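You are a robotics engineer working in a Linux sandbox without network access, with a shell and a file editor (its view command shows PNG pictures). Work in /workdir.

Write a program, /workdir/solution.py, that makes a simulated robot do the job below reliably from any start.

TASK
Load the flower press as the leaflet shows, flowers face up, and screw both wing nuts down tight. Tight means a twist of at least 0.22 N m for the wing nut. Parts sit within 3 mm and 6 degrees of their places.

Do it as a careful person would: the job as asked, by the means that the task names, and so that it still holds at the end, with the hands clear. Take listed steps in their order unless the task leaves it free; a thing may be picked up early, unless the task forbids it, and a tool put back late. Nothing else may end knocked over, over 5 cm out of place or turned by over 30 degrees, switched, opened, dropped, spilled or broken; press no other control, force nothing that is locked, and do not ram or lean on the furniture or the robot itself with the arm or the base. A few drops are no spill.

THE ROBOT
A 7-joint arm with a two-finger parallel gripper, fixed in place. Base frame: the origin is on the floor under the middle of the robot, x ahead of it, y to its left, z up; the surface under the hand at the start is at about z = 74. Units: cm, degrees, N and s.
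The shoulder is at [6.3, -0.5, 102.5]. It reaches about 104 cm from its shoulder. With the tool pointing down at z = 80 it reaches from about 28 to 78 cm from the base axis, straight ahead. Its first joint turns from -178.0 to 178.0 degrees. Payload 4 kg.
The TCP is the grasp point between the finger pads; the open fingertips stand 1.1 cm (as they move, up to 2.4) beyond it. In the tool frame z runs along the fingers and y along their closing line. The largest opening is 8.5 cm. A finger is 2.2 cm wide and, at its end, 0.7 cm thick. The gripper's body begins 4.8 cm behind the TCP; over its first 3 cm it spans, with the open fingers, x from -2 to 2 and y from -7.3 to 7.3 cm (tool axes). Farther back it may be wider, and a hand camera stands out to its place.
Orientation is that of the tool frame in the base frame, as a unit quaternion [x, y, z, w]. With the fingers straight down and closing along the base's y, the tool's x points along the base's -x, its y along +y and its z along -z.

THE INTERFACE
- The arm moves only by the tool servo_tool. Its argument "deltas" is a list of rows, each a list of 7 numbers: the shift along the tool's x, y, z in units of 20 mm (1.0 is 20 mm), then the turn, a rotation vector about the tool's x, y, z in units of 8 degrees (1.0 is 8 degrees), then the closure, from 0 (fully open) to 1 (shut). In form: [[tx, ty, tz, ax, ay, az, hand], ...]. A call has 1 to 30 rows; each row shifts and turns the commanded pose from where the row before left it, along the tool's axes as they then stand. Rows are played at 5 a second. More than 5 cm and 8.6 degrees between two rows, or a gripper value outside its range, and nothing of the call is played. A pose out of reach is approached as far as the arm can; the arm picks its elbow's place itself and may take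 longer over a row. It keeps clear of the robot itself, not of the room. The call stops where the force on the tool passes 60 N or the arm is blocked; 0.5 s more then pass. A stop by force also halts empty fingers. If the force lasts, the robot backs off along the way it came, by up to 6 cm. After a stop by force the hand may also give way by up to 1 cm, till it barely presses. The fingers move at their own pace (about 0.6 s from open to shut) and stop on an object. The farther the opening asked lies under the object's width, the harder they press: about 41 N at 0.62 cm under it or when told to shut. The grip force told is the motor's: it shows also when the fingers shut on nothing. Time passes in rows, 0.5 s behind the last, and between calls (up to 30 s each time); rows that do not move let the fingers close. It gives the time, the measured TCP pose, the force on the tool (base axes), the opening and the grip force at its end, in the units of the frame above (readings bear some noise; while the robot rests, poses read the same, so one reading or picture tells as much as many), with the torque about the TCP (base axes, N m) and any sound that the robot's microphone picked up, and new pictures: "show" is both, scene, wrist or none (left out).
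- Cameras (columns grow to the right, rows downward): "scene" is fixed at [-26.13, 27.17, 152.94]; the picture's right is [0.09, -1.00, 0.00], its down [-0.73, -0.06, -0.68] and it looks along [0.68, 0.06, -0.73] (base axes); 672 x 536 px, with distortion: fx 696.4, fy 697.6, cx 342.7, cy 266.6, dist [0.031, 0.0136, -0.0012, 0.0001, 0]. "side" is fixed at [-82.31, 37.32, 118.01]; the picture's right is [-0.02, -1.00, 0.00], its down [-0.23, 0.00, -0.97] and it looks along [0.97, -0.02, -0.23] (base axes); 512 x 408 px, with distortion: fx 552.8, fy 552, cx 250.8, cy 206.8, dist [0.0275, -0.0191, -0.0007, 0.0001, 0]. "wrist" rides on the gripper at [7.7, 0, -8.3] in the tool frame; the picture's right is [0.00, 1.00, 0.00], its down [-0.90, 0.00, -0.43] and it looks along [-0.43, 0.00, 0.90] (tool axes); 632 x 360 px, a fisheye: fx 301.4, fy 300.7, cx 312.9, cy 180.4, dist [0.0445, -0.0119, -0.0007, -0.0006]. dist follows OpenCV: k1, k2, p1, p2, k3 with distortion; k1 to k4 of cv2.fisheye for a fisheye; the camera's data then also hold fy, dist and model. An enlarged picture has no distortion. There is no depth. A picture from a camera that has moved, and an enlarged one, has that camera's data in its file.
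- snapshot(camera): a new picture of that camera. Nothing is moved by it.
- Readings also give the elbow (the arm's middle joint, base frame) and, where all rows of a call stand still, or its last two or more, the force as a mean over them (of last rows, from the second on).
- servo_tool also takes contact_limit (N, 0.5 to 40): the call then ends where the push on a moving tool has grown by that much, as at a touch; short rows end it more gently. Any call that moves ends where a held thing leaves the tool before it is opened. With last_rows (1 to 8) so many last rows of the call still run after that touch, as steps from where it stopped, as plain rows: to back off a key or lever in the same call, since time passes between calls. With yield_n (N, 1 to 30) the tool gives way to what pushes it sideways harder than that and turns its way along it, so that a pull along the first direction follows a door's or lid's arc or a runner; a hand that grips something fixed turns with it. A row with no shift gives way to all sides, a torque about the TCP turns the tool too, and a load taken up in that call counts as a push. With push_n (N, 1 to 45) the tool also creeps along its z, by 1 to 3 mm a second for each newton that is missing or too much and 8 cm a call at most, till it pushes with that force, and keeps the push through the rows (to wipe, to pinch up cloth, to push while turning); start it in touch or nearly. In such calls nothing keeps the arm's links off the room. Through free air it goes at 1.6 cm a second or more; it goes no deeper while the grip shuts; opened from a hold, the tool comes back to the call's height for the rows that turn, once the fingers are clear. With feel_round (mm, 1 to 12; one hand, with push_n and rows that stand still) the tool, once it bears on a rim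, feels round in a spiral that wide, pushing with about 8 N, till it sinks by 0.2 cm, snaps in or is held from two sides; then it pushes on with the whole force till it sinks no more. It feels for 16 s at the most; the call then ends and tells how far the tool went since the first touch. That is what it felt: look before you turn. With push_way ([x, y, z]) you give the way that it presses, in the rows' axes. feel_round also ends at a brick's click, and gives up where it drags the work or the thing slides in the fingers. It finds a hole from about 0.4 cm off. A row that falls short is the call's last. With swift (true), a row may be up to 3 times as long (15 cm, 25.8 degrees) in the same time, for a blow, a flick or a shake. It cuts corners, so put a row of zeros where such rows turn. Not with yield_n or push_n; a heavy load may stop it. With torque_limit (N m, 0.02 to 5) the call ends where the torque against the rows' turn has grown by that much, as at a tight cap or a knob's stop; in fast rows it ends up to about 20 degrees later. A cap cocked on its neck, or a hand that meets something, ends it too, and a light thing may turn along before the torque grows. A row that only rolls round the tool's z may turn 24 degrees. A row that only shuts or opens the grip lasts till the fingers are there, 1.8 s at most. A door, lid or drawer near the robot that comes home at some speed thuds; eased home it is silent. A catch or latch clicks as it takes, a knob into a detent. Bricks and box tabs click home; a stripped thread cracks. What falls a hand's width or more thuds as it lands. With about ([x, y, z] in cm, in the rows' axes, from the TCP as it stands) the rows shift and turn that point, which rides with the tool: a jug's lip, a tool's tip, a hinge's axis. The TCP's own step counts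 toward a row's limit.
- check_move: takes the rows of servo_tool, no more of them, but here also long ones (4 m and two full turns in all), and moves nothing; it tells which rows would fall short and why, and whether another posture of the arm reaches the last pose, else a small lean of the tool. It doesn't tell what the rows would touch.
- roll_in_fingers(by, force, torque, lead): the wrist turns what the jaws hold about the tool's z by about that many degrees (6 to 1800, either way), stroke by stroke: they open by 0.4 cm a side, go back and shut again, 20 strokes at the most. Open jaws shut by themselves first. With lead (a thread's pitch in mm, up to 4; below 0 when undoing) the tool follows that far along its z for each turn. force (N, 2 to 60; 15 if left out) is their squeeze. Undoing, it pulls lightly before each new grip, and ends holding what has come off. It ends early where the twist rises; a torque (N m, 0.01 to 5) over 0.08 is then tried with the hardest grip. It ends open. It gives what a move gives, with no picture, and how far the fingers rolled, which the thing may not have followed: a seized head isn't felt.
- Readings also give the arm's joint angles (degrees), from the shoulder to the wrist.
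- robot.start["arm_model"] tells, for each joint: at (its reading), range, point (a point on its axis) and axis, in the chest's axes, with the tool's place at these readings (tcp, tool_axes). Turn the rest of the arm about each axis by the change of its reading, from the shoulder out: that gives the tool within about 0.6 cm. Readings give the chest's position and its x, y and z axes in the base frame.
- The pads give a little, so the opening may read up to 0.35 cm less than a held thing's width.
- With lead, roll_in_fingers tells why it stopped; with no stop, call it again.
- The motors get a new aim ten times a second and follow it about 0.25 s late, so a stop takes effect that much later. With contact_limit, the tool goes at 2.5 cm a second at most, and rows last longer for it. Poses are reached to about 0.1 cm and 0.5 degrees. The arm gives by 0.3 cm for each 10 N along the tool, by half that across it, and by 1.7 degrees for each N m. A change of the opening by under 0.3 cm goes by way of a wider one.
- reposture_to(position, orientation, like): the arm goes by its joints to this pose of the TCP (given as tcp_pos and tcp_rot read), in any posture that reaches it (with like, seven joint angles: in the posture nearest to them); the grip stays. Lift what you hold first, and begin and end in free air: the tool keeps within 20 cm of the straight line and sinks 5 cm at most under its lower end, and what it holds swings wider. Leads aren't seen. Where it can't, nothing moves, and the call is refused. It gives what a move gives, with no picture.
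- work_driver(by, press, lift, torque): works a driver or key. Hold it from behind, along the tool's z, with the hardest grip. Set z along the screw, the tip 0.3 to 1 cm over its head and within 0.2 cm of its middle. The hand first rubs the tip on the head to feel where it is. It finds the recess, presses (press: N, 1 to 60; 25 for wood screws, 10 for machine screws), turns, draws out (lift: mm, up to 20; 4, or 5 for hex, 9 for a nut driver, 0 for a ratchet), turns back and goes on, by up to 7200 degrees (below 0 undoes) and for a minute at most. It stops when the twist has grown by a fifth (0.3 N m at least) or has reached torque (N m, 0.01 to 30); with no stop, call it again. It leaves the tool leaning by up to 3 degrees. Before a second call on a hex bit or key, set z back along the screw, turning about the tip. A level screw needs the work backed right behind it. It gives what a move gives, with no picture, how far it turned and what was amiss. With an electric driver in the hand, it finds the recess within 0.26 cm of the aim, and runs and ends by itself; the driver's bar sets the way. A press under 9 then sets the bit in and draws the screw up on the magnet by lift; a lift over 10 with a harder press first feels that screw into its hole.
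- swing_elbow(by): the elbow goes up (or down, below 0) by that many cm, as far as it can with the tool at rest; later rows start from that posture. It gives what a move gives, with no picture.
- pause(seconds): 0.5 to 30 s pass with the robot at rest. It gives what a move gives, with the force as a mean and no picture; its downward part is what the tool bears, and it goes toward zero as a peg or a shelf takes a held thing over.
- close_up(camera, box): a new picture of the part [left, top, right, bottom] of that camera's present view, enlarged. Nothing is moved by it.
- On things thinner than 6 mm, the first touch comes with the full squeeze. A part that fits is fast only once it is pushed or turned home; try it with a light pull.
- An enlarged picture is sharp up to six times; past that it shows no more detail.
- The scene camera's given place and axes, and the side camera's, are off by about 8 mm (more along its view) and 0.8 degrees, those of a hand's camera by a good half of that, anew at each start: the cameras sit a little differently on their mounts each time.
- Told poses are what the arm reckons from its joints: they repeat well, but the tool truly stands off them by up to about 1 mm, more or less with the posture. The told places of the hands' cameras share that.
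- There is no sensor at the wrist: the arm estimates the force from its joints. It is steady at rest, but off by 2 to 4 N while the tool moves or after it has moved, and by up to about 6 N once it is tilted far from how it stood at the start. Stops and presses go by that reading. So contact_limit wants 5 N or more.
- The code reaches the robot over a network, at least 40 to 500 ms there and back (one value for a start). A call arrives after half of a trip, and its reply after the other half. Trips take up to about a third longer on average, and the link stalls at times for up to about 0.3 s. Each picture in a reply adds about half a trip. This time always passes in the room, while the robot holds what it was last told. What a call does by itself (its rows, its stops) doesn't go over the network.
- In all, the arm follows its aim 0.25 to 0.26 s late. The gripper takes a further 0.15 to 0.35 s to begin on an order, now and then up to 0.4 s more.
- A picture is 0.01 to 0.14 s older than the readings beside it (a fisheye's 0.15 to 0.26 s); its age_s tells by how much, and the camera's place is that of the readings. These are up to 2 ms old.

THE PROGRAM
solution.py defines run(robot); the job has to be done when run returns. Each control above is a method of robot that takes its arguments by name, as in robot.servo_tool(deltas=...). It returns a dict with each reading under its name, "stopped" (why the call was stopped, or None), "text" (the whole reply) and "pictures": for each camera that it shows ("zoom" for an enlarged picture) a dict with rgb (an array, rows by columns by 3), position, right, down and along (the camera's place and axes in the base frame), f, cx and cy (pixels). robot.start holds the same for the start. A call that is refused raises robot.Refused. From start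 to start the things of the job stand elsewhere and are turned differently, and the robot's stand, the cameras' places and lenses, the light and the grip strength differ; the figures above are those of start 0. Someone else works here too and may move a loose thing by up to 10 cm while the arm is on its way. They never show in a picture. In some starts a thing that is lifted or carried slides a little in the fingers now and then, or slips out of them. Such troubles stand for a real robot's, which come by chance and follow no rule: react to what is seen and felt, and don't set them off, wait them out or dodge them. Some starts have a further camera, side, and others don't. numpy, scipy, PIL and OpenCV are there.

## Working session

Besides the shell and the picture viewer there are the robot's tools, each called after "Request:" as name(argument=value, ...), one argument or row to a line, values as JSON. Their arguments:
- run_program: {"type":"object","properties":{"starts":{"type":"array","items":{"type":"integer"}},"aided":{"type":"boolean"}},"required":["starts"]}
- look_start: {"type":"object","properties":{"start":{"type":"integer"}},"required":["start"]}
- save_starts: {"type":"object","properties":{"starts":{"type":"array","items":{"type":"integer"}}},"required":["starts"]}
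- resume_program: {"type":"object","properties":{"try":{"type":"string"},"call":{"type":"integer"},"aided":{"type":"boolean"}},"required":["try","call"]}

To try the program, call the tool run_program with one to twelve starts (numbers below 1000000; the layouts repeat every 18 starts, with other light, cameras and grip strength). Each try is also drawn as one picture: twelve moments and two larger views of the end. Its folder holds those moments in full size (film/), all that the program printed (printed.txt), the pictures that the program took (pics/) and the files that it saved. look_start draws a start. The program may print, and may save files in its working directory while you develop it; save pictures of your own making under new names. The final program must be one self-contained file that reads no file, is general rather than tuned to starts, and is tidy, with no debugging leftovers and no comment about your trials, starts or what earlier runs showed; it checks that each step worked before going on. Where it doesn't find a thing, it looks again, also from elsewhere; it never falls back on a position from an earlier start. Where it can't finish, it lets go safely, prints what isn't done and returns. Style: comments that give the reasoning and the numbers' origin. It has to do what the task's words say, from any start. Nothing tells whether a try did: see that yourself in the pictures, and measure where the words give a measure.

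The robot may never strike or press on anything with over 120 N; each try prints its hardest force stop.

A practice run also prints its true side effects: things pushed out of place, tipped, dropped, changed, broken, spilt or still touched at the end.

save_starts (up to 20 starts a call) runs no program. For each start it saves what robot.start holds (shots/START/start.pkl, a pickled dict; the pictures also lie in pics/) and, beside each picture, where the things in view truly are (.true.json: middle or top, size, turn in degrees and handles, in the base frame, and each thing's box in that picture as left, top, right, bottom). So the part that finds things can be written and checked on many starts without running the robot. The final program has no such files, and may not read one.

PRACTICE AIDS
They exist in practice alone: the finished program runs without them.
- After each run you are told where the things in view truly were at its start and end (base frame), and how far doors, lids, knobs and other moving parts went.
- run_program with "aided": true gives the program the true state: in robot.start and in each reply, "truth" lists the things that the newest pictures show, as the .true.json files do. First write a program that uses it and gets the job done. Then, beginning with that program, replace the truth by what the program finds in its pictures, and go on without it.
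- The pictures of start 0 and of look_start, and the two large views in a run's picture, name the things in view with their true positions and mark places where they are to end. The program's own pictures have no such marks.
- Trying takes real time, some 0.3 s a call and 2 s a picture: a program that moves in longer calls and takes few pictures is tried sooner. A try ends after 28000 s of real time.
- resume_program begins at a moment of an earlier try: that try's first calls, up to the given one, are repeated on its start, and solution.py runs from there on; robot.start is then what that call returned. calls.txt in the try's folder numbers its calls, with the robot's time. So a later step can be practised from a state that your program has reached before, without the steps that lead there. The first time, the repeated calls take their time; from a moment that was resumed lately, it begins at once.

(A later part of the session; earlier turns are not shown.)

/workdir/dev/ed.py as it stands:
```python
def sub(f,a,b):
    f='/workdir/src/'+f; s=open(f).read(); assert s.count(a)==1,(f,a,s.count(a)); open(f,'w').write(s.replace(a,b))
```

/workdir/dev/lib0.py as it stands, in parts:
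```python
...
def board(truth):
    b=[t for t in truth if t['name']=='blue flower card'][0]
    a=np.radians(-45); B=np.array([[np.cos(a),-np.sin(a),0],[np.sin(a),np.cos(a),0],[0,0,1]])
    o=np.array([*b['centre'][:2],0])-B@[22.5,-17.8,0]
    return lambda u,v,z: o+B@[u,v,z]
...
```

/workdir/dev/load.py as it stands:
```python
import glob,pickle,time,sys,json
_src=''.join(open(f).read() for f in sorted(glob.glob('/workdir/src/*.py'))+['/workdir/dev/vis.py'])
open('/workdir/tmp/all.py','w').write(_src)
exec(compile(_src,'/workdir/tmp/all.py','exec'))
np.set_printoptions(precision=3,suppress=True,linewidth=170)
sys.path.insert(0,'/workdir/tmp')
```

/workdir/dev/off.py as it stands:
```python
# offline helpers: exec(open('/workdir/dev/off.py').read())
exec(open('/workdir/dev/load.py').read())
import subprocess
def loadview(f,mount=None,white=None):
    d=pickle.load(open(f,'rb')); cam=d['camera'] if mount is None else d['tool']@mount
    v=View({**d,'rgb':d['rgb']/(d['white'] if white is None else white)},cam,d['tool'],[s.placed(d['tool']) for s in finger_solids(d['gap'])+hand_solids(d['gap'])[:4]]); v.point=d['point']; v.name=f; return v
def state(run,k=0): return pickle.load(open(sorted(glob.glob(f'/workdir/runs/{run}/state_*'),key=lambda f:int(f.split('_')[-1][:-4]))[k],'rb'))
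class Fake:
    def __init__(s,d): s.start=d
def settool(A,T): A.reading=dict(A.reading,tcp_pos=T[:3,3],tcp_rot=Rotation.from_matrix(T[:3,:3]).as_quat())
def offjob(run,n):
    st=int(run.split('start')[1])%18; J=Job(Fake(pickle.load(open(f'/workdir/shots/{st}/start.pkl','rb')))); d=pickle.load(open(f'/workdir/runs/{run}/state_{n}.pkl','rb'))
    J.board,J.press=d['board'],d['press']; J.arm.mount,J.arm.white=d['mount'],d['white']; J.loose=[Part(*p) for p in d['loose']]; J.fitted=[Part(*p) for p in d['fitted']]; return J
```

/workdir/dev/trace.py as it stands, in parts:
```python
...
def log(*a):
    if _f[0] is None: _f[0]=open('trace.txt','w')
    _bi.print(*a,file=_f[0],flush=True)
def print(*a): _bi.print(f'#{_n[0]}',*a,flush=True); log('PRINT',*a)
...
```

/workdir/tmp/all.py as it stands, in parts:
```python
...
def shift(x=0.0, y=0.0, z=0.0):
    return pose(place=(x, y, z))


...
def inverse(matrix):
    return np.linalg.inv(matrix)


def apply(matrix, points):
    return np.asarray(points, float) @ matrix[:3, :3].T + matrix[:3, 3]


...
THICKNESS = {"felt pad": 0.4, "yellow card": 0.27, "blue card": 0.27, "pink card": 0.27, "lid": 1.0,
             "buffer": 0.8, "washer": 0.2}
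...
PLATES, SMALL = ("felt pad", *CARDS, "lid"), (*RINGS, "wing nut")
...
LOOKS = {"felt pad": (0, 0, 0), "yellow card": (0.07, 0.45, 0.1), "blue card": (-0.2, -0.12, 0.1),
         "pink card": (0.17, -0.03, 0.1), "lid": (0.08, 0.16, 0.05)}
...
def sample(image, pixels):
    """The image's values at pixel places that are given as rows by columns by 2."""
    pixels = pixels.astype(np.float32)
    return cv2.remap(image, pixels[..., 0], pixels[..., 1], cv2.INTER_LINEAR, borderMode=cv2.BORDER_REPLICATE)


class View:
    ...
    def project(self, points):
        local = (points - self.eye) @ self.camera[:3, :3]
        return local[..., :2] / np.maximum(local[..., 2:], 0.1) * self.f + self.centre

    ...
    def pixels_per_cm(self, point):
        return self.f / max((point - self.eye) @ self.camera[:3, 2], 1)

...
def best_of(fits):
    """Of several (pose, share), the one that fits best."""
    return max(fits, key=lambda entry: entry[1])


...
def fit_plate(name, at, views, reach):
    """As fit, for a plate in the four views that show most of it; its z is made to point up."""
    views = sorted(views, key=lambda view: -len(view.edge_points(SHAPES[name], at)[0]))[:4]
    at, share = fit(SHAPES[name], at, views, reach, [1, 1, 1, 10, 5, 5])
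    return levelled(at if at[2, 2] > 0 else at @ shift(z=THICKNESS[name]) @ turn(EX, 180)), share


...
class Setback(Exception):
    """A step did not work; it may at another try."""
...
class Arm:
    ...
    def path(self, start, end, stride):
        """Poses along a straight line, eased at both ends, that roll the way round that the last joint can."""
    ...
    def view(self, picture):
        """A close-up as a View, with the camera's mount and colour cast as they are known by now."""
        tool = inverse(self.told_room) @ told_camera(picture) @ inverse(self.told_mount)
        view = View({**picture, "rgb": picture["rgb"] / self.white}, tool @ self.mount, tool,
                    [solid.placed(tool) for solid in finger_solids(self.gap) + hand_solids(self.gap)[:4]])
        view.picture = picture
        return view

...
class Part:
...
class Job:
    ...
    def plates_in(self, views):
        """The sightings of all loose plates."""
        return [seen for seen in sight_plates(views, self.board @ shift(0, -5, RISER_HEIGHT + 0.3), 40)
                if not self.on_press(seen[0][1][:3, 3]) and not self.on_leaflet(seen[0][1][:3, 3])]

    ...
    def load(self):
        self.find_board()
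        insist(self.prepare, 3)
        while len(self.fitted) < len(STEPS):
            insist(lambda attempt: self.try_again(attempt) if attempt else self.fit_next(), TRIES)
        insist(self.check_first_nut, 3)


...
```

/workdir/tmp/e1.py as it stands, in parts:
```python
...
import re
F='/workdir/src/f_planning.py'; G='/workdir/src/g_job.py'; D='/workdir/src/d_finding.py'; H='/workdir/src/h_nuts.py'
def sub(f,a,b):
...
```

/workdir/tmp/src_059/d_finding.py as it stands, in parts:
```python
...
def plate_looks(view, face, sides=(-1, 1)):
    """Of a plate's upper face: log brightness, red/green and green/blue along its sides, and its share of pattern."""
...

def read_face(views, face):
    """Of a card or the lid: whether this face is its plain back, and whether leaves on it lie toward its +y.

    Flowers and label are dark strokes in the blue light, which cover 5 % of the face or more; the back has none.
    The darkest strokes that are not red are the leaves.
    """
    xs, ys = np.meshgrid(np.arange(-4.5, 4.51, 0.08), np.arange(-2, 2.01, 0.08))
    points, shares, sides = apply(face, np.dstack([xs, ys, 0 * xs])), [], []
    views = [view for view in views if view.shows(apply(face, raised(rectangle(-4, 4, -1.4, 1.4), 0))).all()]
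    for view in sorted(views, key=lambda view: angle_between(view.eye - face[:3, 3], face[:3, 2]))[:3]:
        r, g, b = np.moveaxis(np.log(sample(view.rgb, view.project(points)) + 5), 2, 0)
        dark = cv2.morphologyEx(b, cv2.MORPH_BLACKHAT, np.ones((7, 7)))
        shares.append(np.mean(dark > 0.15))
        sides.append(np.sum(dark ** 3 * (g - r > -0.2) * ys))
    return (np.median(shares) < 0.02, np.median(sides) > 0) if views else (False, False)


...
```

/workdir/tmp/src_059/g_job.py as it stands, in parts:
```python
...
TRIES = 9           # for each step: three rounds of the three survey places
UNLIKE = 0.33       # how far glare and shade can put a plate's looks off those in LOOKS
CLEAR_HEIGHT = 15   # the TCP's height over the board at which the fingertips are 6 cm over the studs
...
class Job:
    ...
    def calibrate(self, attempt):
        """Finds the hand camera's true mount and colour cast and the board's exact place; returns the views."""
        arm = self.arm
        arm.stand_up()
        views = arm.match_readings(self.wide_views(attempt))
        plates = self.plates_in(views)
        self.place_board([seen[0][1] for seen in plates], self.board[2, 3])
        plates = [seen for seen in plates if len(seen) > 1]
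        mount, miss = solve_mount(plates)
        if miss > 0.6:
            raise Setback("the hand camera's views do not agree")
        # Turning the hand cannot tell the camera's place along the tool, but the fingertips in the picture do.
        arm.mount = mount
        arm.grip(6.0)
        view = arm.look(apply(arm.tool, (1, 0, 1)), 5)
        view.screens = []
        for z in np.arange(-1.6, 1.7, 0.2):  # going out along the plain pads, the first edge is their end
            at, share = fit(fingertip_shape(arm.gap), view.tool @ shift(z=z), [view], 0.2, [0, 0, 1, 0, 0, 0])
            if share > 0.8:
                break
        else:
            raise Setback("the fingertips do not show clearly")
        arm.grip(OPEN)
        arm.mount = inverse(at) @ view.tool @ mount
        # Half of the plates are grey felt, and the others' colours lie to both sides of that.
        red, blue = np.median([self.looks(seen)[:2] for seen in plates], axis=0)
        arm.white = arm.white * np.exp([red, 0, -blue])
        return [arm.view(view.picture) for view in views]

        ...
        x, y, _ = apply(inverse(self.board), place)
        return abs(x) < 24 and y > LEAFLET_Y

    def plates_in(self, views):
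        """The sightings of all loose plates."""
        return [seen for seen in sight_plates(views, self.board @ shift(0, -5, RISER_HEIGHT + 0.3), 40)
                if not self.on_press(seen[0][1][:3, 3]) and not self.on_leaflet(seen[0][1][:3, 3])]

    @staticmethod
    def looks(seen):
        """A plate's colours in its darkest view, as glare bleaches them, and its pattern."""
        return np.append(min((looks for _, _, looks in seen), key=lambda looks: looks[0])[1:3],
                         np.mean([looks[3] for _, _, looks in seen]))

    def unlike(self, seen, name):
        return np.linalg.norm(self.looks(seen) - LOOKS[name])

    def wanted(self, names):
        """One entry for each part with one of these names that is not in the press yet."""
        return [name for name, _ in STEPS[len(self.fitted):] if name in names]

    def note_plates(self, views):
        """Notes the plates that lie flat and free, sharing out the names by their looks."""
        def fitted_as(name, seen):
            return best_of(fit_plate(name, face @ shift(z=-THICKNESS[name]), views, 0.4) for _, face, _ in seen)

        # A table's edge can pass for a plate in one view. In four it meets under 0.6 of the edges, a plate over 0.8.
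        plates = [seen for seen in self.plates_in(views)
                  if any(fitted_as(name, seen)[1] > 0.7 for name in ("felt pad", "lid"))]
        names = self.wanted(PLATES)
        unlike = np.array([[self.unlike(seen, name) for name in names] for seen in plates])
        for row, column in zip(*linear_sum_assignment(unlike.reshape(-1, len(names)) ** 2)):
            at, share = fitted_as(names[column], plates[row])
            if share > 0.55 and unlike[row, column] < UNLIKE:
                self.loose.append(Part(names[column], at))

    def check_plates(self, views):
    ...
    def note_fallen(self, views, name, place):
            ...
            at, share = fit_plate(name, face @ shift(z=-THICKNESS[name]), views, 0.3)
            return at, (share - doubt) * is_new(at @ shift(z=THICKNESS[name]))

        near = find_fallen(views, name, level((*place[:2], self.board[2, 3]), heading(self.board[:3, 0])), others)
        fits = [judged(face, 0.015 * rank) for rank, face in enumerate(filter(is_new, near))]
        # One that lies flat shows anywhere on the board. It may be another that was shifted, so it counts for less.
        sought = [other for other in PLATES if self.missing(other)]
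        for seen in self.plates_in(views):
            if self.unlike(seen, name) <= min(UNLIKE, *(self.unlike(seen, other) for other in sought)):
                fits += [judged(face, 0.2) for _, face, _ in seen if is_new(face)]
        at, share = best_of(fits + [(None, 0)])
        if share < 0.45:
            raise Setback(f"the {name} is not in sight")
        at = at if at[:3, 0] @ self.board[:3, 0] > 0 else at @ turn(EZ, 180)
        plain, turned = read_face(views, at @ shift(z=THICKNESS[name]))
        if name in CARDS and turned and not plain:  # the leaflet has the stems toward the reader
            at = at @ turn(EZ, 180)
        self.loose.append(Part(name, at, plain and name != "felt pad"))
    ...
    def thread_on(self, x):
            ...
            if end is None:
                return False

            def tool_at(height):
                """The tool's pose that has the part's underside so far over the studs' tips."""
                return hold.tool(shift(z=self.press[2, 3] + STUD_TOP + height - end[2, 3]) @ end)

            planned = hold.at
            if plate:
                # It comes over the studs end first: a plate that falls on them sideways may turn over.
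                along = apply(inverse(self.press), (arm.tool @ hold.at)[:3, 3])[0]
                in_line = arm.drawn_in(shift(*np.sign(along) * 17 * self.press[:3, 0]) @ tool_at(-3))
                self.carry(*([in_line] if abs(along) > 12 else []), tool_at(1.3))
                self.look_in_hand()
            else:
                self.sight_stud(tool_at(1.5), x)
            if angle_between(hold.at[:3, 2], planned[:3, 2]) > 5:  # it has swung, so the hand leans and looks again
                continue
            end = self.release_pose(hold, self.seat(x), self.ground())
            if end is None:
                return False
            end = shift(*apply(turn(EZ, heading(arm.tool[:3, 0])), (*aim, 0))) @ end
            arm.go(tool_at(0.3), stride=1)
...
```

View /workdir/tmp/m.png

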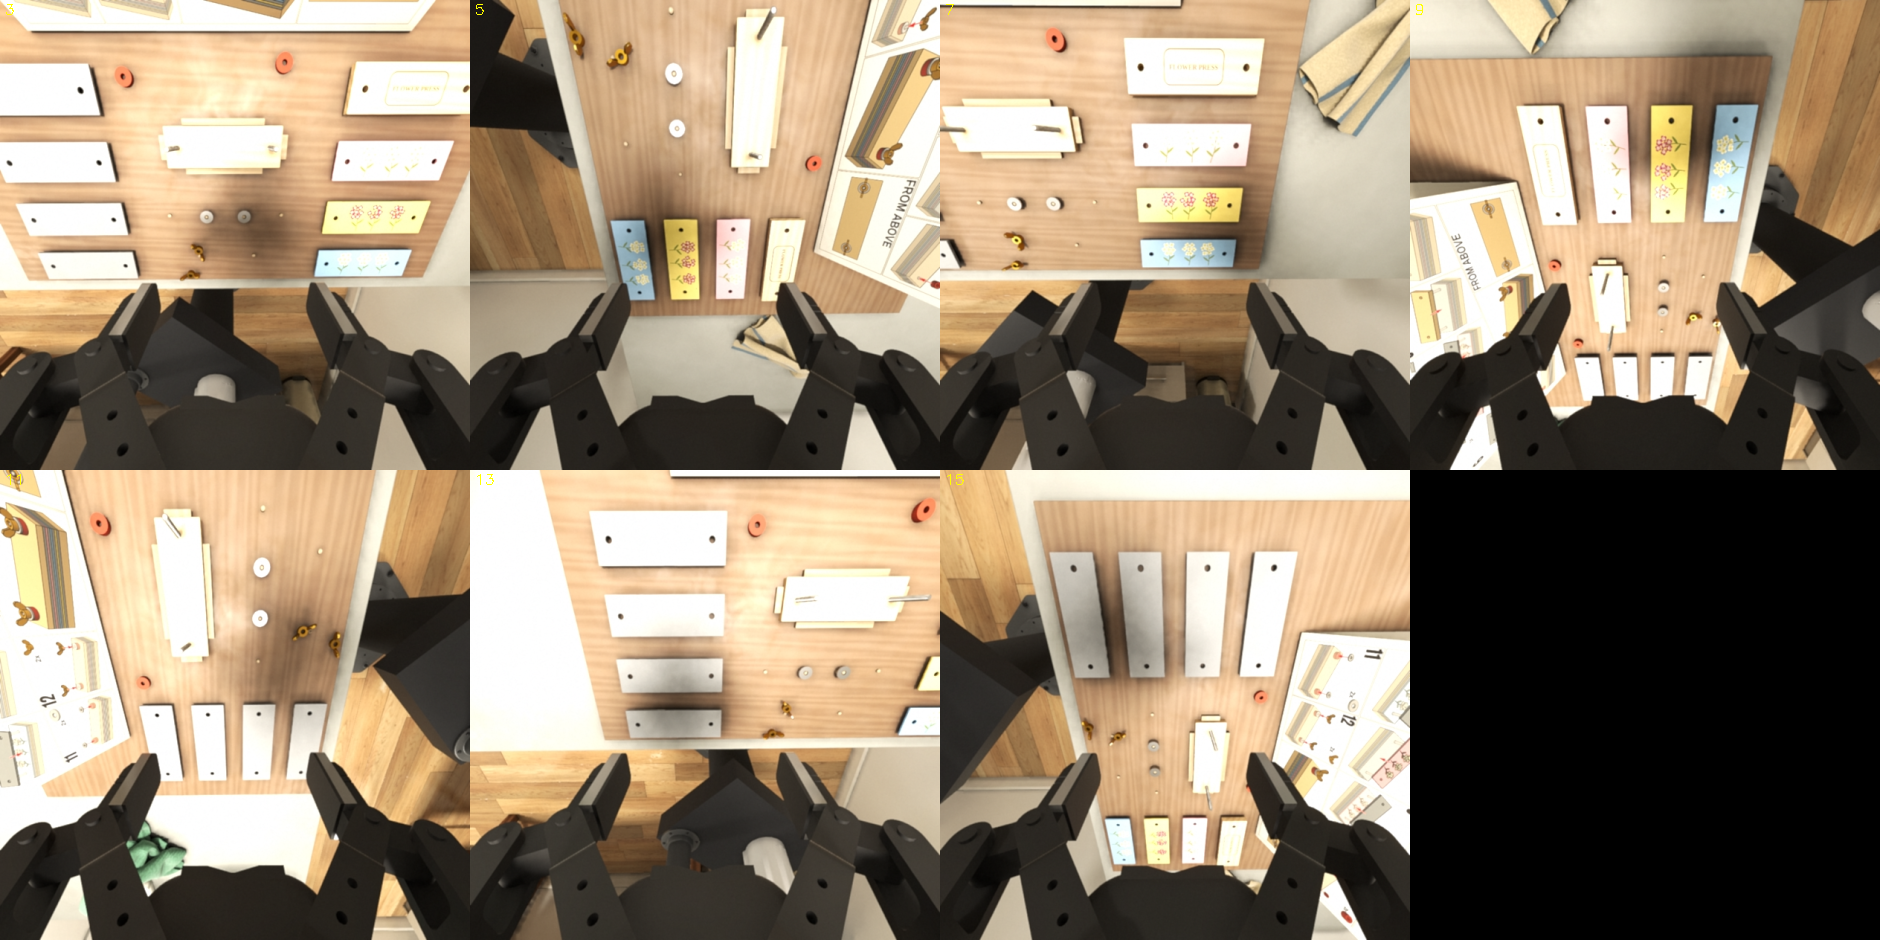

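```bash
cd /workdir && nproc && grep -n "LOOKS\|check_seated" runs/059_start15/trace.txt | head -40; cat > tmp/t8.py <<'E'
exec(open('/workdir/dev/off.py').read())
run=sys.argv[1]
ns=sorted(int(f.split('_')[-1][:-4]) for f in glob.glob(f'/workdir/runs/{run}/state_*')); J=offjob(run,ns[0])
fs=sorted(glob.glob(f'/workdir/runs/{run}/views/*'))[:7]
views=[loadview(f,J.arm.mount,J.arm.white) for f in fs]
names={(-1,k):'felt pad' for k in range(4)}; names.update({(1,0):'blue card',(1,1):'yellow card',(1,2):'pink card',(1,3):'lid'})
out=[]
def dark(view,face):
    xs, ys = np.meshgrid(np.arange(-4.5, 4.51, 0.08), np.arange(-2, 2.01, 0.08))
    b=np.log(sample(view.rgb, view.project(apply(face, np.dstack([xs, ys, 0 * xs])))) + 5)[...,2]
    d=cv2.morphologyEx(b, cv2.MORPH_BLACKHAT, np.ones((7, 7))); return np.mean(d>0.15),np.mean(d>0.08)
for seen in J.plates_in(views):
    p=apply(inverse(J.board),seen[0][1][:3,3])
    if abs(abs(p[0])-22.5)>2 or p[1]<-20: continue
    name=names[int(np.sign(p[0])),int(round((p[1]+17.8)/8))]
    tops={}
    for n in ('felt pad','pink card','lid'):
        at,share=best_of(fit_plate(n, face @ shift(z=-THICKNESS[n]), views, 0.4) for _, face, _ in seen); tops[n]=(at[2,3]+THICKNESS[n]-J.board[2,3],share)
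    out.append(dict(name=name,tops=tops,white=J.arm.white,views=[(l,dark(v,f),v.pixels_per_cm(f[:3,3])) for v,f,l in seen]))
pickle.dump(out,open(f'/workdir/tmp/looks/{run}.pkl','wb'))
E
mkdir -p tmp/looks; for r in runs/*; do if [ -f $r/views/0003.pkl -o -f $r/views/0004.pkl ] && ls $r/state_* >/dev/null 2>&1; then basename $r; fi; done > tmp/withviews.txt; cat tmp/withviews.txt | tr '\n' ' '
```

```text
2
136:>> check_seated felt pad 0 0 cpu 71
140:FIT 58 check_seated other share 0.73 at [-0.033  0.114 -0.001] yaw -0.08 tilt 0.00 moved [0.003 0.092 0.   ] [ 0.   0.  -0.3]
141:FIT 59 check_seated felt pad share 0.89 at [-0.009  0.083  1.273] yaw -0.31 tilt 0.14 moved [-0.005 -0.039 -0.125] [-0.  -0.1 -0.2]
142:LOOKS [5.173 0.012 0.043 0.   ]
170:>> check_seated yellow card 0 0 cpu 75
174:FIT 64 check_seated other share 0.69 at [-0.072  0.101 -0.001] yaw -0.05 tilt 0.00 moved [-0.037  0.019  0.   ] [0. 0. 0.]
175:FIT 65 check_seated yellow card share 0.91 at [-0.001  0.101  1.737] yaw -0.44 tilt 0.11 moved [ 0.051 -0.05  -0.062] [ 0.1  0.1 -0.4]
176:LOOKS [5.304 0.038 0.615 0.1  ]
201:>> check_seated felt pad 0 0 cpu 78
205:FIT 70 check_seated other share 0.69 at [-0.083  0.118 -0.001] yaw -0.07 tilt 0.00 moved [0.005 0.019 0.   ] [ 0.  0. -0.]
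206:FIT 71 check_seated felt pad share 0.91 at [0.013 0.127 1.964] yaw -0.44 tilt 0.19 moved [ 0.075 -0.061 -0.104] [-0.1 -0.2 -0.4]
207:LOOKS [5.125 0.012 0.045 0.   ]
232:>> check_seated blue card 0 0 cpu 82
236:FIT 76 check_seated other share 0.66 at [-0.131  0.109 -0.001] yaw -0.27 tilt 0.00 moved [-0.041  0.028  0.   ] [ 0.   0.  -0.2]
237:FIT 77 check_seated blue card share 0.89 at [-0.011  0.041  2.413] yaw 0.04 tilt 0.32 moved [ 0.037 -0.133 -0.056] [0.1 0.3 0.3]
238:LOOKS [ 5.375 -0.153 -0.099  0.1  ]
270:>> check_seated felt pad 0 0 cpu 85
274:FIT 82 check_seated other share 0.71 at [-0.103  0.101 -0.001] yaw -0.32 tilt 0.00 moved [ 0.014 -0.026  0.   ] [ 0.   0.  -0.1]
275:FIT 83 check_seated felt pad share 0.90 at [-0.073  0.095  3.244] yaw -0.29 tilt 0.12 moved [ 0.018 -0.025  0.506] [0.1 0.1 0. ]
276:LOOKS [5.41  0.062 0.248 0.1  ]
277:!! check_seated: the felt pad does not lie on its seat
283:>> check_seated felt pad 0 1 cpu 86
287:FIT 84 check_seated other share 0.59 at [-0.077  0.051 -0.001] yaw -0.25 tilt 0.00 moved [-0.016 -0.054  0.   ] [0.  0.  0.1]
288:FIT 85 check_seated felt pad share 0.37 at [-0.015  0.076  2.685] yaw -0.28 tilt 0.22 moved [ 0.061 -0.026 -0.054] [ 0.2  0.1 -0. ]
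289:LOOKS [5.38  0.102 0.245 0.1  ]
290:LOOKS [ 5.487 -0.02   0.187  0.1  ]
291:!! check_seated: the felt pad does not lie on its seat
348:>> check_seated felt pad 0 0 cpu 111
352:FIT 90 check_seated other share 0.65 at [-0.12   0.025 -0.001] yaw -0.04 tilt 0.00 moved [-0.049  0.012  0.   ] [0.  0.  0.2]
353:FIT 91 check_seated felt pad share 0.94 at [-0.161  0.033  3.21 ] yaw -0.23 tilt 0.05 moved [-0.023  0.035  0.472] [ 0.  -0.  -0.2]
354:LOOKS [5.339 0.12  0.261 0.1  ]
355:!! check_seated: the felt pad does not lie on its seat
362:>> check_seated felt pad 0 2 cpu 112
366:FIT 92 check_seated other share 0.81 at [-0.071  0.043 -0.001] yaw -0.01 tilt 0.00 moved [ 0.048 -0.022  0.   ] [0. 0. 0.]
367:FIT 93 check_seated felt pad share 0.89 at [-0.007  0.058  3.241] yaw -0.21 tilt 0.03 moved [ 0.055 -0.035  0.502] [-0.   0.  -0.2]
368:LOOKS [5.092 0.159 0.354 0.1  ]
369:LOOKS [ 5.538 -0.022  0.043  0.1  ]
370:!! check_seated: the felt pad does not lie on its seat
427:>> check_seated felt pad 0 0 cpu 136
431:FIT 98 check_seated other share 0.75 at [-0.081  0.052 -0.001] yaw 0.12 tilt 0.00 moved [-0.001  0.014  0.   ] [0.  0.  0.1]
007_start4 010_start4 013_start4 014_start4 015_start20 015_start23 015_start24 015_start26 015_start27 018_start19 018_start23 018_start26 018_start27 019_start10 019_start11 019_start13 019_start3 020_start10 021_start1 021_start2 021_start5 021_start6 022_start12 022_start8 022_start9 025_start12 025_start7 025_start8 025_start9 030_start7 031_start7 053_start0 053_start3 053_start9 054_start1 054_start12 054_start2 054_start4 054_start6 054_start8 055_start8 056_start8 057_start0 057_start11 057_start13 057_start5 057_start7 057_start9 058_start9 059_start12 059_start15 059_start16 059_start2 059_start6 
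```

```bash
cd /workdir && time (for r in 007_start4 015_start20 015_start23 015_start24 015_start26 015_start27 018_start19 019_start10 019_start11 019_start13 019_start3 021_start1 021_start2 021_start5 021_start6 025_start12 025_start7 025_start8 025_start9 053_start0 054_start4 057_start11 057_start13 059_start15 059_start16; do echo $r; done | xargs -P2 -I{} sh -c 'OMP_NUM_THREADS=1 python3 tmp/t8.py {} 2>&1 | tail -1'); ls tmp/looks | wc -l
```

```text
25
real	6m46.512s
user	12m47.094s
sys	0m14.980s
```

```bash
cd /workdir && cat > tmp/t9.py <<'E'
import pickle,glob,numpy as np
np.set_printoptions(precision=3,suppress=True,linewidth=190)
D={f.split('/')[-1][:-4]:pickle.load(open(f,'rb')) for f in sorted(glob.glob('/workdir/tmp/looks/*.pkl'))}
for name in ('felt pad','yellow card','blue card','pink card','lid'):
    print('==',name)
    for run,ps in D.items():
        med=np.median([p['tops']['felt pad'][0] for p in ps])
        for p in [p for p in ps if p['name']==name][:1]:
            L=np.array([v[0] for v in p['views']]); dk=np.array([v[1] for v in p['views']])
            r=L[:,0]+(2*L[:,1]+L[:,2])/3; g=r-L[:,1]; b=g-L[:,2]; ceil=np.log(255/p['white']+5)
            ok=(np.c_[r,g,b]<ceil-0.04).all(axis=1)
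            print(run[4:].ljust(8),len(ps),len(L),ok.sum(),'br',L[:,0].min().round(2),'col',L[ok,1:3].mean(axis=0) if ok.any() else None,'pat',L[:,3].round(2),'dark',dk[:,0].round(2),'top',np.array([p['tops'][n][0]-med for n in ('felt pad','pink card','lid')]).round(2))
E
python3 tmp/t9.py
```

```text
== felt pad
start4   8 5 5 br 4.8 col [-0.009 -0.005] pat [0. 0. 0. 0. 0.] dark [0. 0. 0. 0. 0.] top [0.07 0.1  0.01]
start20  8 5 5 br 4.92 col [-0.004  0.001] pat [0. 0. 0. 0. 0.] dark [0. 0. 0. 0. 0.] top [0.01 0.02 0.01]
start23  8 4 4 br 5.27 col [-0.01  -0.008] pat [0. 0. 0. 0.] dark [0. 0. 0. 0.] top [-0.01 -0.   -0.02]
start24  8 3 3 br 5.16 col [-0.003 -0.005] pat [0. 0. 0.] dark [0. 0. 0.] top [ 0.06  0.12 -0.01]
start26  8 5 5 br 4.92 col [-0.  0.] pat [0. 0. 0. 0. 0.] dark [0. 0. 0. 0. 0.] top [-0.    0.01 -0.  ]
start27  8 5 5 br 5.16 col [-0.004 -0.01 ] pat [0. 0. 0. 0. 0.] dark [0. 0. 0. 0. 0.] top [0.01 0.02 0.  ]
start19  8 5 5 br 5.11 col [-0.001 -0.001] pat [0. 0. 0. 0. 0.] dark [0. 0. 0. 0. 0.] top [ 0.01  0.02 -0.02]
start10  8 4 4 br 4.84 col [-0.014 -0.   ] pat [0. 0. 0. 0.] dark [0. 0. 0. 0.] top [ 0.    0.07 -0.05]
start11  8 3 3 br 4.74 col [-0.001  0.011] pat [0. 0. 0.] dark [0. 0. 0.] top [0.01 0.03 0.02]
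start13  9 5 5 br 4.94 col [-0.002 -0.003] pat [0. 0. 0. 0. 0.] dark [0. 0. 0. 0. 0.] top [ 0.02  0.04 -0.02]
start3   8 5 5 br 5.34 col [-0.    -0.003] pat [0. 0. 0. 0. 0.] dark [0. 0. 0. 0. 0.] top [0.03 0.04 0.02]
start1   8 3 3 br 5.33 col [-0.001 -0.   ] pat [0. 0. 0.] dark [0. 0. 0.] top [-0.01  0.03 -0.01]
start2   8 2 2 br 5.27 col [-0.007 -0.008] pat [0. 0.] dark [0. 0.] top [0.01 0.02 0.01]
start5   8 4 4 br 4.84 col [-0.003  0.002] pat [0. 0. 0. 0.] dark [0. 0. 0. 0.] top [ 0.    0.02 -0.01]
start6   8 5 5 br 5.21 col [-0.002 -0.001] pat [0. 0. 0. 0. 0.] dark [0. 0. 0. 0. 0.] top [ 0.    0.03 -0.02]
start12  8 4 4 br 4.97 col [-0.005 -0.003] pat [0. 0. 0. 0.] dark [0. 0. 0. 0.] top [0.04 0.06 0.02]
start7   8 4 4 br 4.89 col [-0.001  0.005] pat [0. 0. 0. 0.] dark [0. 0. 0. 0.] top [0.01 0.02 0.01]
start8   8 4 4 br 5.21 col [-0.004 -0.003] pat [0. 0. 0. 0.] dark [0. 0. 0. 0.] top [0.03 0.05 0.02]
start9   8 3 3 br 5.19 col [-0.005 -0.008] pat [0. 0. 0.] dark [0. 0. 0.] top [0.01 0.01 0.01]
start0   9 3 3 br 5.04 col [-0.002 -0.001] pat [0. 0. 0.] dark [0. 0. 0.] top [0.02 0.03 0.03]
start4   8 5 5 br 4.79 col [-0.002 -0.001] pat [0. 0. 0. 0. 0.] dark [0. 0. 0. 0. 0.] top [ 0.01  0.04 -0.01]
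start11  8 3 3 br 4.75 col [-0.001  0.004] pat [0. 0. 0.] dark [0. 0. 0.] top [0.01 0.02 0.01]
start13  8 5 5 br 4.93 col [-0.003 -0.001] pat [0. 0. 0. 0. 0.] dark [0. 0. 0. 0. 0.] top [0.04 0.06 0.01]
start15  8 4 2 br 5.2 col [0.006 0.029] pat [0. 0. 0. 0.] dark [0. 0. 0. 0.] top [0.06 0.11 0.01]
start16  8 4 4 br 5.08 col [-0.002 -0.   ] pat [0. 0. 0. 0.] dark [0. 0. 0. 0.] top [-0.06 -0.01 -0.08]
== yellow card
start4   8 5 5 br 4.78 col [0.102 0.631] pat [0.1 0.1 0.1 0.1 0.1] dark [0.12 0.25 0.26 0.26 0.26] top [-0.06 -0.07 -0.12]
start20  8 5 4 br 5.2 col [0.087 0.468] pat [0.1 0.1 0.1 0.1 0.1] dark [0.23 0.25 0.26 0.3  0.27] top [-0.15 -0.14 -0.16]
start23  8 5 3 br 4.94 col [0.112 0.616] pat [0.1 0.1 0.1 0.1 0.1] dark [0.23 0.26 0.28 0.3  0.28] top [-0.1  -0.11 -0.21]
start24  8 4 4 br 4.8 col [0.104 0.579] pat [0.1 0.1 0.1 0.1] dark [0.2  0.19 0.16 0.2 ] top [-0.03 -0.04 -0.08]
start26  8 5 3 br 5.18 col [0.101 0.568] pat [0.1 0.1 0.1 0.1 0.1] dark [0.25 0.28 0.28 0.31 0.25] top [-0.05 -0.03 -0.11]
start27  8 4 3 br 5.1 col [0.093 0.578] pat [0.1 0.1 0.1 0.1] dark [0.27 0.28 0.27 0.26] top [-0.05 -0.01 -0.12]
start19  8 5 3 br 5.12 col [0.115 0.578] pat [0.1 0.1 0.1 0.1 0.1] dark [0.3  0.31 0.29 0.28 0.28] top [-0.04 -0.03 -0.06]
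start10  8 4 3 br 4.85 col [0.104 0.542] pat [0.1 0.1 0.1 0.1] dark [0.25 0.27 0.23 0.22] top [-0.04 -0.03 -0.1 ]
start11  8 4 4 br 5.06 col [0.107 0.534] pat [0.1 0.1 0.1 0.1] dark [0.3  0.31 0.34 0.32] top [-0.1  -0.09 -0.12]
start13  9 5 5 br 4.99 col [0.093 0.577] pat [0.1 0.1 0.1 0.1 0.1] dark [0.27 0.29 0.27 0.25 0.2 ] top [-0.08 -0.1  -0.18]
start3   8 5 1 br 5.2 col [0.11  0.537] pat [0.1 0.1 0.1 0.1 0.1] dark [0.24 0.28 0.26 0.25 0.12] top [-0.04 -0.05 -0.14]
start1   8 5 3 br 5.03 col [0.112 0.604] pat [0.1 0.1 0.1 0.1 0.1] dark [0.12 0.23 0.25 0.26 0.26] top [-0.02 -0.03 -0.09]
start2   8 4 3 br 5.08 col [0.095 0.561] pat [0.1 0.1 0.1 0.1] dark [0.28 0.3  0.33 0.3 ] top [-0.12 -0.12 -0.14]
start5   8 4 4 br 5.14 col [0.098 0.523] pat [0.1 0.1 0.1 0.1] dark [0.23 0.25 0.28 0.27] top [-0.11 -0.09 -0.16]
start6   8 5 4 br 5.17 col [0.099 0.522] pat [0.1 0.1 0.1 0.1 0.1] dark [0.29 0.31 0.28 0.26 0.24] top [-0.22 -0.18 -0.23]
start12  8 4 4 br 5.09 col [0.092 0.52 ] pat [0.1 0.1 0.1 0.1] dark [0.27 0.27 0.23 0.21] top [-0.09 -0.1  -0.14]
start7   8 5 4 br 5.06 col [0.092 0.547] pat [0.1 0.1 0.1 0.1 0.1] dark [0.26 0.26 0.28 0.31 0.29] top [-0.12 -0.11 -0.14]
start8   8 4 4 br 5.13 col [0.097 0.53 ] pat [0.1 0.1 0.1 0.1] dark [0.27 0.28 0.26 0.25] top [-0.12 -0.14 -0.2 ]
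start9   8 5 5 br 4.88 col [0.113 0.58 ] pat [0.1 0.1 0.1 0.1 0.1] dark [0.37 0.31 0.31 0.35 0.32] top [-0.1  -0.09 -0.12]
start0   9 4 3 br 4.98 col [0.118 0.587] pat [0.1 0.1 0.1 0.1] dark [0.26 0.28 0.3  0.28] top [-0.07 -0.04 -0.12]
start4   8 5 5 br 4.78 col [0.11  0.634] pat [0.1 0.1 0.1 0.1 0.1] dark [0.13 0.25 0.26 0.25 0.26] top [-0.04 -0.06 -0.11]
start11  8 4 4 br 5.06 col [0.102 0.542] pat [0.1 0.1 0.1 0.1] dark [0.3  0.31 0.33 0.31] top [-0.09 -0.08 -0.11]
start13  8 5 5 br 4.99 col [0.094 0.58 ] pat [0.1 0.1 0.1 0.1 0.1] dark [0.27 0.29 0.27 0.25 0.18] top [-0.08 -0.1  -0.19]
start15  8 4 1 br 5.19 col [0.104 0.608] pat [0.1 0.1 0.1 0.1] dark [0.13 0.22 0.17 0.17] top [-0.04 -0.08 -0.12]
start16  8 4 4 br 5.22 col [0.083 0.452] pat [0.1 0.1 0.1 0.1] dark [0.21 0.24 0.26 0.26] top [-0.04 -0.06 -0.1 ]
== blue card
start4   8 4 4 br 4.87 col [-0.215 -0.137] pat [0.1 0.1 0.1 0.1] dark [0.01 0.14 0.09 0.07] top [-0.09 -0.1  -0.14]
start20  8 5 5 br 5.11 col [-0.169 -0.092] pat [0.1 0.1 0.1 0.1 0.1] dark [0.04 0.16 0.13 0.15 0.1 ] top [-0.13 -0.13 -0.13]
start23  8 4 4 br 5.03 col [-0.182 -0.114] pat [0.1 0.1 0.1 0.1] dark [0.04 0.16 0.12 0.1 ] top [-0.11 -0.12 -0.15]
start24  8 3 3 br 4.75 col [-0.193 -0.123] pat [0.1 0.1 0.1] dark [0.12 0.05 0.04] top [-0.19 -0.16 -0.26]
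start26  8 4 3 br 5.12 col [-0.177 -0.117] pat [0.1 0.1 0.1 0.1] dark [0.05 0.18 0.17 0.07] top [-0.12 -0.08 -0.11]
start27  8 3 3 br 5.14 col [-0.167 -0.113] pat [0.1 0.1 0.1] dark [0.09 0.11 0.14] top [-0.08 -0.06 -0.08]
start19  8 4 4 br 5.22 col [-0.168 -0.11 ] pat [0.1 0.1 0.1 0.1] dark [0.14 0.16 0.17 0.06] top [-0.01 -0.02 -0.04]
start10  8 2 2 br 5.21 col [-0.173 -0.095] pat [0.1 0.1] dark [0.08 0.12] top [-0.08 -0.07 -0.11]
start11  8 3 3 br 4.88 col [-0.188 -0.117] pat [0.1 0.1 0.1] dark [0.22 0.21 0.16] top [-0.09 -0.08 -0.09]
start13  9 4 4 br 5.18 col [-0.174 -0.113] pat [0.1 0.1 0.1 0.1] dark [0.09 0.1  0.14 0.03] top [-0.12 -0.14 -0.16]
start3   8 5 3 br 5.25 col [-0.166 -0.102] pat [0.1 0.1 0.1 0.1 0. ] dark [0.05 0.1  0.11 0.14 0.02] top [-0.15 -0.07 -0.11]
start1   8 5 5 br 4.85 col [-0.202 -0.111] pat [0.1 0.1 0.1 0.1 0.1] dark [0.02 0.15 0.1  0.1  0.09] top [-0.1  -0.08 -0.11]
start2   8 4 4 br 4.89 col [-0.205 -0.114] pat [0.1 0.1 0.1 0.1] dark [0.22 0.21 0.2  0.16] top [-0.16 -0.15 -0.17]
start5   8 3 3 br 5.2 col [-0.163 -0.107] pat [0.1 0.1 0.1] dark [0.14 0.11 0.09] top [-0.14 -0.12 -0.15]
start6   8 5 4 br 5.11 col [-0.182 -0.111] pat [0.1 0.1 0.1 0.1 0.1] dark [0.14 0.18 0.17 0.19 0.05] top [-0.25 -0.21 -0.23]
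start12  8 4 4 br 4.98 col [-0.187 -0.114] pat [0.1 0.1 0.1 0.1] dark [0.1  0.12 0.11 0.14] top [-0.15 -0.14 -0.16]
start7   8 5 5 br 5.06 col [-0.172 -0.121] pat [0.1 0.1 0.1 0.1 0.1] dark [0.05 0.17 0.15 0.15 0.12] top [-0.13 -0.12 -0.12]
start8   8 4 4 br 5.17 col [-0.164 -0.104] pat [0.1 0.1 0.1 0.1] dark [0.09 0.09 0.11 0.14] top [-0.14 -0.19 -0.22]
start9   8 4 4 br 4.9 col [-0.208 -0.127] pat [0.1 0.1 0.1 0.1] dark [0.12 0.21 0.2  0.22] top [-0.1  -0.09 -0.1 ]
start0   9 2 2 br 5.15 col [-0.185 -0.105] pat [0.1 0.1] dark [0.15 0.12] top [-0.07 -0.07 -0.07]
start4   8 4 4 br 4.86 col [-0.207 -0.135] pat [0.1 0.1 0.1 0.1] dark [0.02 0.15 0.09 0.08] top [-0.08 -0.1  -0.12]
start11  8 3 3 br 4.86 col [-0.184 -0.123] pat [0.1 0.1 0.1] dark [0.23 0.21 0.16] top [-0.1  -0.09 -0.09]
start13  8 4 4 br 5.17 col [-0.173 -0.113] pat [0.1 0.1 0.1 0.1] dark [0.09 0.1  0.14 0.03] top [-0.11 -0.12 -0.15]
start15  8 4 3 br 5.16 col [-0.163 -0.087] pat [0.01 0.1  0.1  0.1 ] dark [0.03 0.08 0.07 0.1 ] top [-0.12 -0.1  -0.14]
start16  8 4 3 br 5.15 col [-0.166 -0.101] pat [0.1 0.1 0.1 0.1] dark [0.13 0.11 0.1  0.07] top [-0.12 -0.13 -0.18]
== pink card
start4   8 5 5 br 4.98 col [ 0.268 -0.03 ] pat [0.1 0.1 0.1 0.1 0.1] dark [0.03 0.13 0.13 0.08 0.12] top [-0.02 -0.08 -0.04]
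start20  8 5 1 br 5.45 col [ 0.116 -0.001] pat [0.04 0.1  0.1  0.1  0.1 ] dark [0.05 0.09 0.1  0.08 0.11] top [-0.15 -0.14 -0.14]
start23  8 5 2 br 5.33 col [ 0.205 -0.023] pat [0.1 0.1 0.1 0.1 0.1] dark [0.05 0.14 0.12 0.1  0.12] top [-0.14 -0.11 -0.12]
start24  8 4 4 br 5.22 col [ 0.202 -0.022] pat [0.1 0.1 0.1 0.1] dark [0.09 0.09 0.05 0.08] top [-0.01 -0.03 -0.06]
start26  8 4 0 br 5.52 col None pat [0.05 0.1  0.1  0.09] dark [0.05 0.09 0.1  0.07] top [-0.11 -0.06 -0.11]
start27  8 3 2 br 5.36 col [ 0.192 -0.027] pat [0.1 0.1 0.1] dark [0.08 0.12 0.12] top [-0.09 -0.09 -0.09]
start19  8 5 0 br 5.42 col None pat [0.1 0.1 0.1 0.1 0.1] dark [0.14 0.12 0.13 0.14 0.06] top [-0.01  0.   -0.  ]
start10  8 4 2 br 5.27 col [ 0.182 -0.014] pat [0.1 0.1 0.1 0.1] dark [0.11 0.08 0.09 0.1 ] top [-0.   -0.   -0.01]
start11  8 4 2 br 5.39 col [ 0.191 -0.016] pat [0.1 0.1 0.1 0.1] dark [0.15 0.13 0.13 0.14] top [-0.1 -0.1 -0.1]
start13  9 5 5 br 5.26 col [ 0.229 -0.023] pat [0.1 0.1 0.1 0.1 0.1] dark [0.13 0.1  0.13 0.13 0.04] top [-0.06 -0.1  -0.11]
start3   8 4 0 br 5.52 col None pat [0.07 0.07 0.1  0.01] dark [0.06 0.08 0.09 0.03] top [-0.07 -0.06 -0.07]
start1   8 5 1 br 5.37 col [ 0.198 -0.018] pat [0.1 0.1 0.1 0.1 0.1] dark [0.02 0.1  0.11 0.07 0.11] top [-0.09 -0.07 -0.07]
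start2   8 3 1 br 5.35 col [ 0.183 -0.026] pat [0.1 0.1 0.1] dark [0.12 0.14 0.13] top [-0.13 -0.12 -0.13]
start5   8 4 4 br 5.41 col [ 0.196 -0.019] pat [0.1 0.1 0.1 0.1] dark [0.11 0.12 0.09 0.12] top [-0.06 -0.03 -0.06]
start6   8 5 1 br 5.41 col [ 0.207 -0.016] pat [0.1  0.1  0.1  0.1  0.06] dark [0.14 0.11 0.12 0.12 0.06] top [-0.21 -0.19 -0.21]
start12  8 4 4 br 5.33 col [ 0.181 -0.017] pat [0.1 0.1 0.1 0.1] dark [0.12 0.08 0.1  0.09] top [-0.11 -0.11 -0.13]
start7   8 5 1 br 5.38 col [ 0.15  -0.036] pat [0.1 0.1 0.1 0.1 0.1] dark [0.06 0.14 0.13 0.11 0.13] top [-0.12 -0.1  -0.11]
start8   8 4 4 br 5.39 col [ 0.2   -0.019] pat [0.1 0.1 0.1 0.1] dark [0.11 0.08 0.11 0.12] top [-0.12 -0.1  -0.13]
start9   8 5 5 br 5.22 col [ 0.234 -0.027] pat [0.1 0.1 0.1 0.1 0.1] dark [0.12 0.2  0.18 0.16 0.16] top [-0.1  -0.1  -0.11]
start0   9 4 2 br 5.36 col [ 0.208 -0.014] pat [0.1 0.1 0.1 0.1] dark [0.13 0.12 0.1  0.12] top [-0.07 -0.06 -0.07]
start4   8 5 5 br 4.98 col [ 0.276 -0.025] pat [0.1 0.1 0.1 0.1 0.1] dark [0.03 0.14 0.13 0.08 0.12] top [-0.08 -0.06 -0.07]
start11  8 4 2 br 5.39 col [ 0.186 -0.016] pat [0.1 0.1 0.1 0.1] dark [0.14 0.13 0.14 0.14] top [-0.11 -0.1  -0.11]
start13  8 5 5 br 5.25 col [ 0.226 -0.021] pat [0.1 0.1 0.1 0.1 0.1] dark [0.12 0.1  0.13 0.13 0.04] top [-0.03 -0.08 -0.09]
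start15  8 4 0 br 5.53 col None pat [0.06 0.07 0.07 0.09] dark [0.04 0.05 0.05 0.06] top [-0.04 -0.06 -0.06]
start16  8 4 4 br 5.45 col [ 0.16  -0.013] pat [0.1 0.1 0.1 0.1] dark [0.09 0.1  0.07 0.11] top [-0.    0.01 -0.03]
== lid
start4   8 4 4 br 5.0 col [0.128 0.264] pat [0. 0. 0. 0.] dark [0.09 0.13 0.13 0.15] top [0.61 0.61 0.61]
start20  8 3 1 br 5.43 col [0.069 0.164] pat [0. 0. 0.] dark [0.1  0.11 0.1 ] top [0.56 0.57 0.57]
start23  8 3 0 br 5.39 col None pat [0.   0.01 0.  ] dark [0.12 0.11 0.15] top [0.56 0.56 0.56]
start24  8 2 2 br 5.3 col [0.086 0.156] pat [0. 0.] dark [0.1 0.1] top [0.66 0.69 0.61]
start26  8 3 0 br 5.54 col None pat [0.03 0.03 0.03] dark [0.1  0.12 0.14] top [0.62 0.63 0.63]
start27  8 3 1 br 5.38 col [0.081 0.16 ] pat [0.   0.01 0.  ] dark [0.15 0.12 0.12] top [0.57 0.59 0.56]
start19  8 4 0 br 5.43 col None pat [0.   0.02 0.01 0.  ] dark [0.17 0.12 0.13 0.15] top [0.74 0.74 0.75]
start10  8 3 2 br 5.33 col [0.059 0.15 ] pat [0. 0. 0.] dark [0.13 0.11 0.11] top [0.7  0.72 0.68]
start11  8 2 0 br 5.43 col None pat [0.02 0.03] dark [0.15 0.13] top [0.61 0.63 0.61]
start13  9 4 3 br 5.29 col [0.105 0.214] pat [0. 0. 0. 0.] dark [0.14 0.12 0.12 0.11] top [0.54 0.55 0.53]
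start3   8 4 0 br 5.52 col None pat [0.   0.03 0.   0.  ] dark [0.14 0.09 0.1  0.07] top [0.62 0.63 0.63]
start1   8 2 0 br 5.45 col None pat [0. 0.] dark [0.11 0.11] top [0.59 0.6  0.59]
start2   8 2 1 br 5.35 col [0.082 0.155] pat [0.02 0.03] dark [0.13 0.12] top [0.62 0.62 0.61]
start5   8 3 3 br 5.4 col [0.095 0.181] pat [0. 0. 0.] dark [0.12 0.12 0.15] top [0.6  0.62 0.58]
start6   8 3 0 br 5.44 col None pat [0.01 0.   0.  ] dark [0.1  0.13 0.13] top [0.51 0.51 0.51]
start12  8 2 2 br 5.35 col [0.065 0.141] pat [0. 0.] dark [0.11 0.11] top [0.56 0.59 0.57]
start7   8 4 0 br 5.41 col None pat [0.01 0.01 0.02 0.01] dark [0.13 0.13 0.11 0.17] top [0.58 0.59 0.59]
start8   8 2 2 br 5.41 col [0.089 0.17 ] pat [0. 0.] dark [0.12 0.12] top [0.62 0.63 0.59]
start9   8 3 3 br 5.28 col [0.109 0.207] pat [0.02 0.02 0.02] dark [0.17 0.13 0.21] top [0.62 0.62 0.61]
start0   9 3 1 br 5.41 col [0.089 0.178] pat [0. 0. 0.] dark [0.12 0.12 0.15] top [0.63 0.65 0.61]
start4   8 4 4 br 5.0 col [0.135 0.272] pat [0. 0. 0. 0.] dark [0.09 0.13 0.13 0.15] top [0.61 0.62 0.59]
start11  8 2 0 br 5.43 col None pat [0.01 0.02] dark [0.15 0.13] top [0.61 0.62 0.61]
start13  8 4 3 br 5.29 col [0.103 0.216] pat [0. 0. 0. 0.] dark [0.15 0.12 0.13 0.1 ] top [0.57 0.58 0.56]
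start15  8 2 0 br 5.56 col None pat [0.04 0.01] dark [0.06 0.02] top [0.59 0.62 0.51]
start16  8 2 2 br 5.45 col [0.079 0.151] pat [0. 0.] dark [0.12 0.1 ] top [0.72 0.74 0.66]
```

```bash
cd /workdir && cat dev/ed.py && python3 - <<'E'
import sys; sys.path.insert(0,'/workdir/dev')
from ed import sub
sub('d_finding.py','''def read_face(views, face):''','''def unlike(looks, name):
    """How far these looks are off such a plate's. Glare bleaches the colours as the pixels go from 215 to 255."""
    kept = np.interp(looks[0], np.log([220, 260]), [1, 0])
    return np.linalg.norm(looks[1:] - np.multiply(LOOKS[name], (kept, kept, 1)))


def best_looks(seen):
    """From a plate's sightings: its brightness and colours in the darkest view, and its pattern."""
    looks = np.array([looks for _, _, looks in seen])
    return np.append(looks[looks[:, 0].argmin(), :3], looks[:, 3].mean())


def read_face(views, face):''')
sub('g_job.py','''    @staticmethod
    def looks(seen):
        """A plate's colours in its darkest view, as glare bleaches them, and its pattern."""
        return np.append(min((looks for _, _, looks in seen), key=lambda looks: looks[0])[1:3],
                         np.mean([looks[3] for _, _, looks in seen]))

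    def unlike(self, seen, name):
        return np.linalg.norm(self.looks(seen) - LOOKS[name])

''','')
sub('g_job.py','np.median([self.looks(seen)[:2] for seen in plates], axis=0)','np.median([best_looks(seen)[1:3] for seen in plates], axis=0)')
sub('g_job.py','''sharing out the names by their looks."""''','''sharing out the names by their looks and heights."""''')
sub('g_job.py','''        # A table's edge can pass for a plate in one view. In four it meets under 0.6 of the edges, a plate over 0.8.
        plates = [seen for seen in self.plates_in(views)
                  if any(fitted_as(name, seen)[1] > 0.7 for name in ("felt pad", "lid"))]
        names = self.wanted(PLATES)
        unlike = np.array([[self.unlike(seen, name) for name in names] for seen in plates])
        for row, column in zip(*linear_sum_assignment(unlike.reshape(-1, len(names)) ** 2)):
            at, share = fitted_as(names[column], plates[row])
            if share > 0.55 and unlike[row, column] < UNLIKE:
                self.loose.append(Part(names[column], at))
''','''        plates, tops, names = [], [], self.wanted(PLATES)
        for seen in self.plates_in(views):
            at, share, name = best_of((*fitted_as(name, seen), name) for name in ("felt pad", "lid"))
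            if share > 0.7:  # a table's edge can pass for a plate in one view, but meets under 0.6 in four
                plates.append(seen)
                tops.append(at[2, 3] + THICKNESS[name])
        if not plates:
            raise Setback("no plate shows clearly")
        off = np.array([[unlike(best_looks(seen), name) for name in names] for seen in plates])
        # In glare the lid is as white as the felt, but it is 0.6 cm thicker. That counts as much as its colour.
        high = np.clip(tops - np.median(tops), 0, 0.6)[:, None] - 0.6 * (np.array(names) == "lid")
        for row, column in zip(*linear_sum_assignment(off ** 2 + (0.3 * high) ** 2)):
            at, share = fitted_as(names[column], plates[row])
            if share > 0.55 and off[row, column] < UNLIKE:
                self.loose.append(Part(names[column], at))
''')
sub('g_job.py','''            if self.unlike(seen, name) <= min(UNLIKE, *(self.unlike(seen, other) for other in sought)):
''','''            if unlike(best_looks(seen), name) <= min(UNLIKE, *(unlike(best_looks(seen), other) for other in sought)):
''')
sub('g_job.py','''        if plate:
            under = self.fitted[-1].name if self.fitted else "lid"  # the base is of the lid's wood
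            # After a slip it may lean on the studs and cover one side only, so each side is then judged by itself.
            looks = np.array([plate_looks(view, face, sides)[1:] for sides in ([[-1], [1]] if attempt else [[-1, 1]])])
            right = all(np.linalg.norm(looks - LOOKS[name], axis=1) < np.linalg.norm(looks - LOOKS[under], axis=1))
            right &= name == "lid" or (looks[:, 2].min() > 0.02) == (name != "felt pad")  # glare spares the flowers
''','''        if plate:
            under = self.fitted[-1].name if self.fitted else "lid"  # the base is of the lid's wood
            # After a slip it may lean on the studs and cover one side only, so each side is then judged by itself.
            looks = [plate_looks(view, face, sides) for sides in ([[-1], [1]] if attempt else [[-1, 1]])]
            right = all(unlike(side, name) < unlike(side, under) + 0.03 for side in looks)  # in glare they are even
            right &= name == "lid" or (min(side[3] for side in looks) > 0.02) == (name != "felt pad")  # the flowers
''')
sub('g_job.py','''UNLIKE = 0.33       # how far glare and shade can put''','''UNLIKE = 0.33       # how far light and shade can put''')
E
grep -n "self.unlike\|self.looks\|unlike" src/*.py; grep -h "LOOKS" runs/05[3-9]*/trace.txt runs/02*/trace.txt runs/01[5-9]*/trace.txt | wc -l
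```

```text
def sub(f,a,b):
    f='/workdir/src/'+f; s=open(f).read(); assert s.count(a)==1,(f,a,s.count(a)); open(f,'w').write(s.replace(a,b))
src/d_finding.py:90:def unlike(looks, name):
src/g_job.py:196:        off = np.array([[unlike(best_looks(seen), name) for name in names] for seen in plates])
src/g_job.py:235:            if unlike(best_looks(seen), name) <= min(UNLIKE, *(unlike(best_looks(seen), other) for other in sought)):
src/g_job.py:644:            right = all(unlike(side, name) < unlike(side, under) + 0.03 for side in looks)  # in glare they are even
483
```

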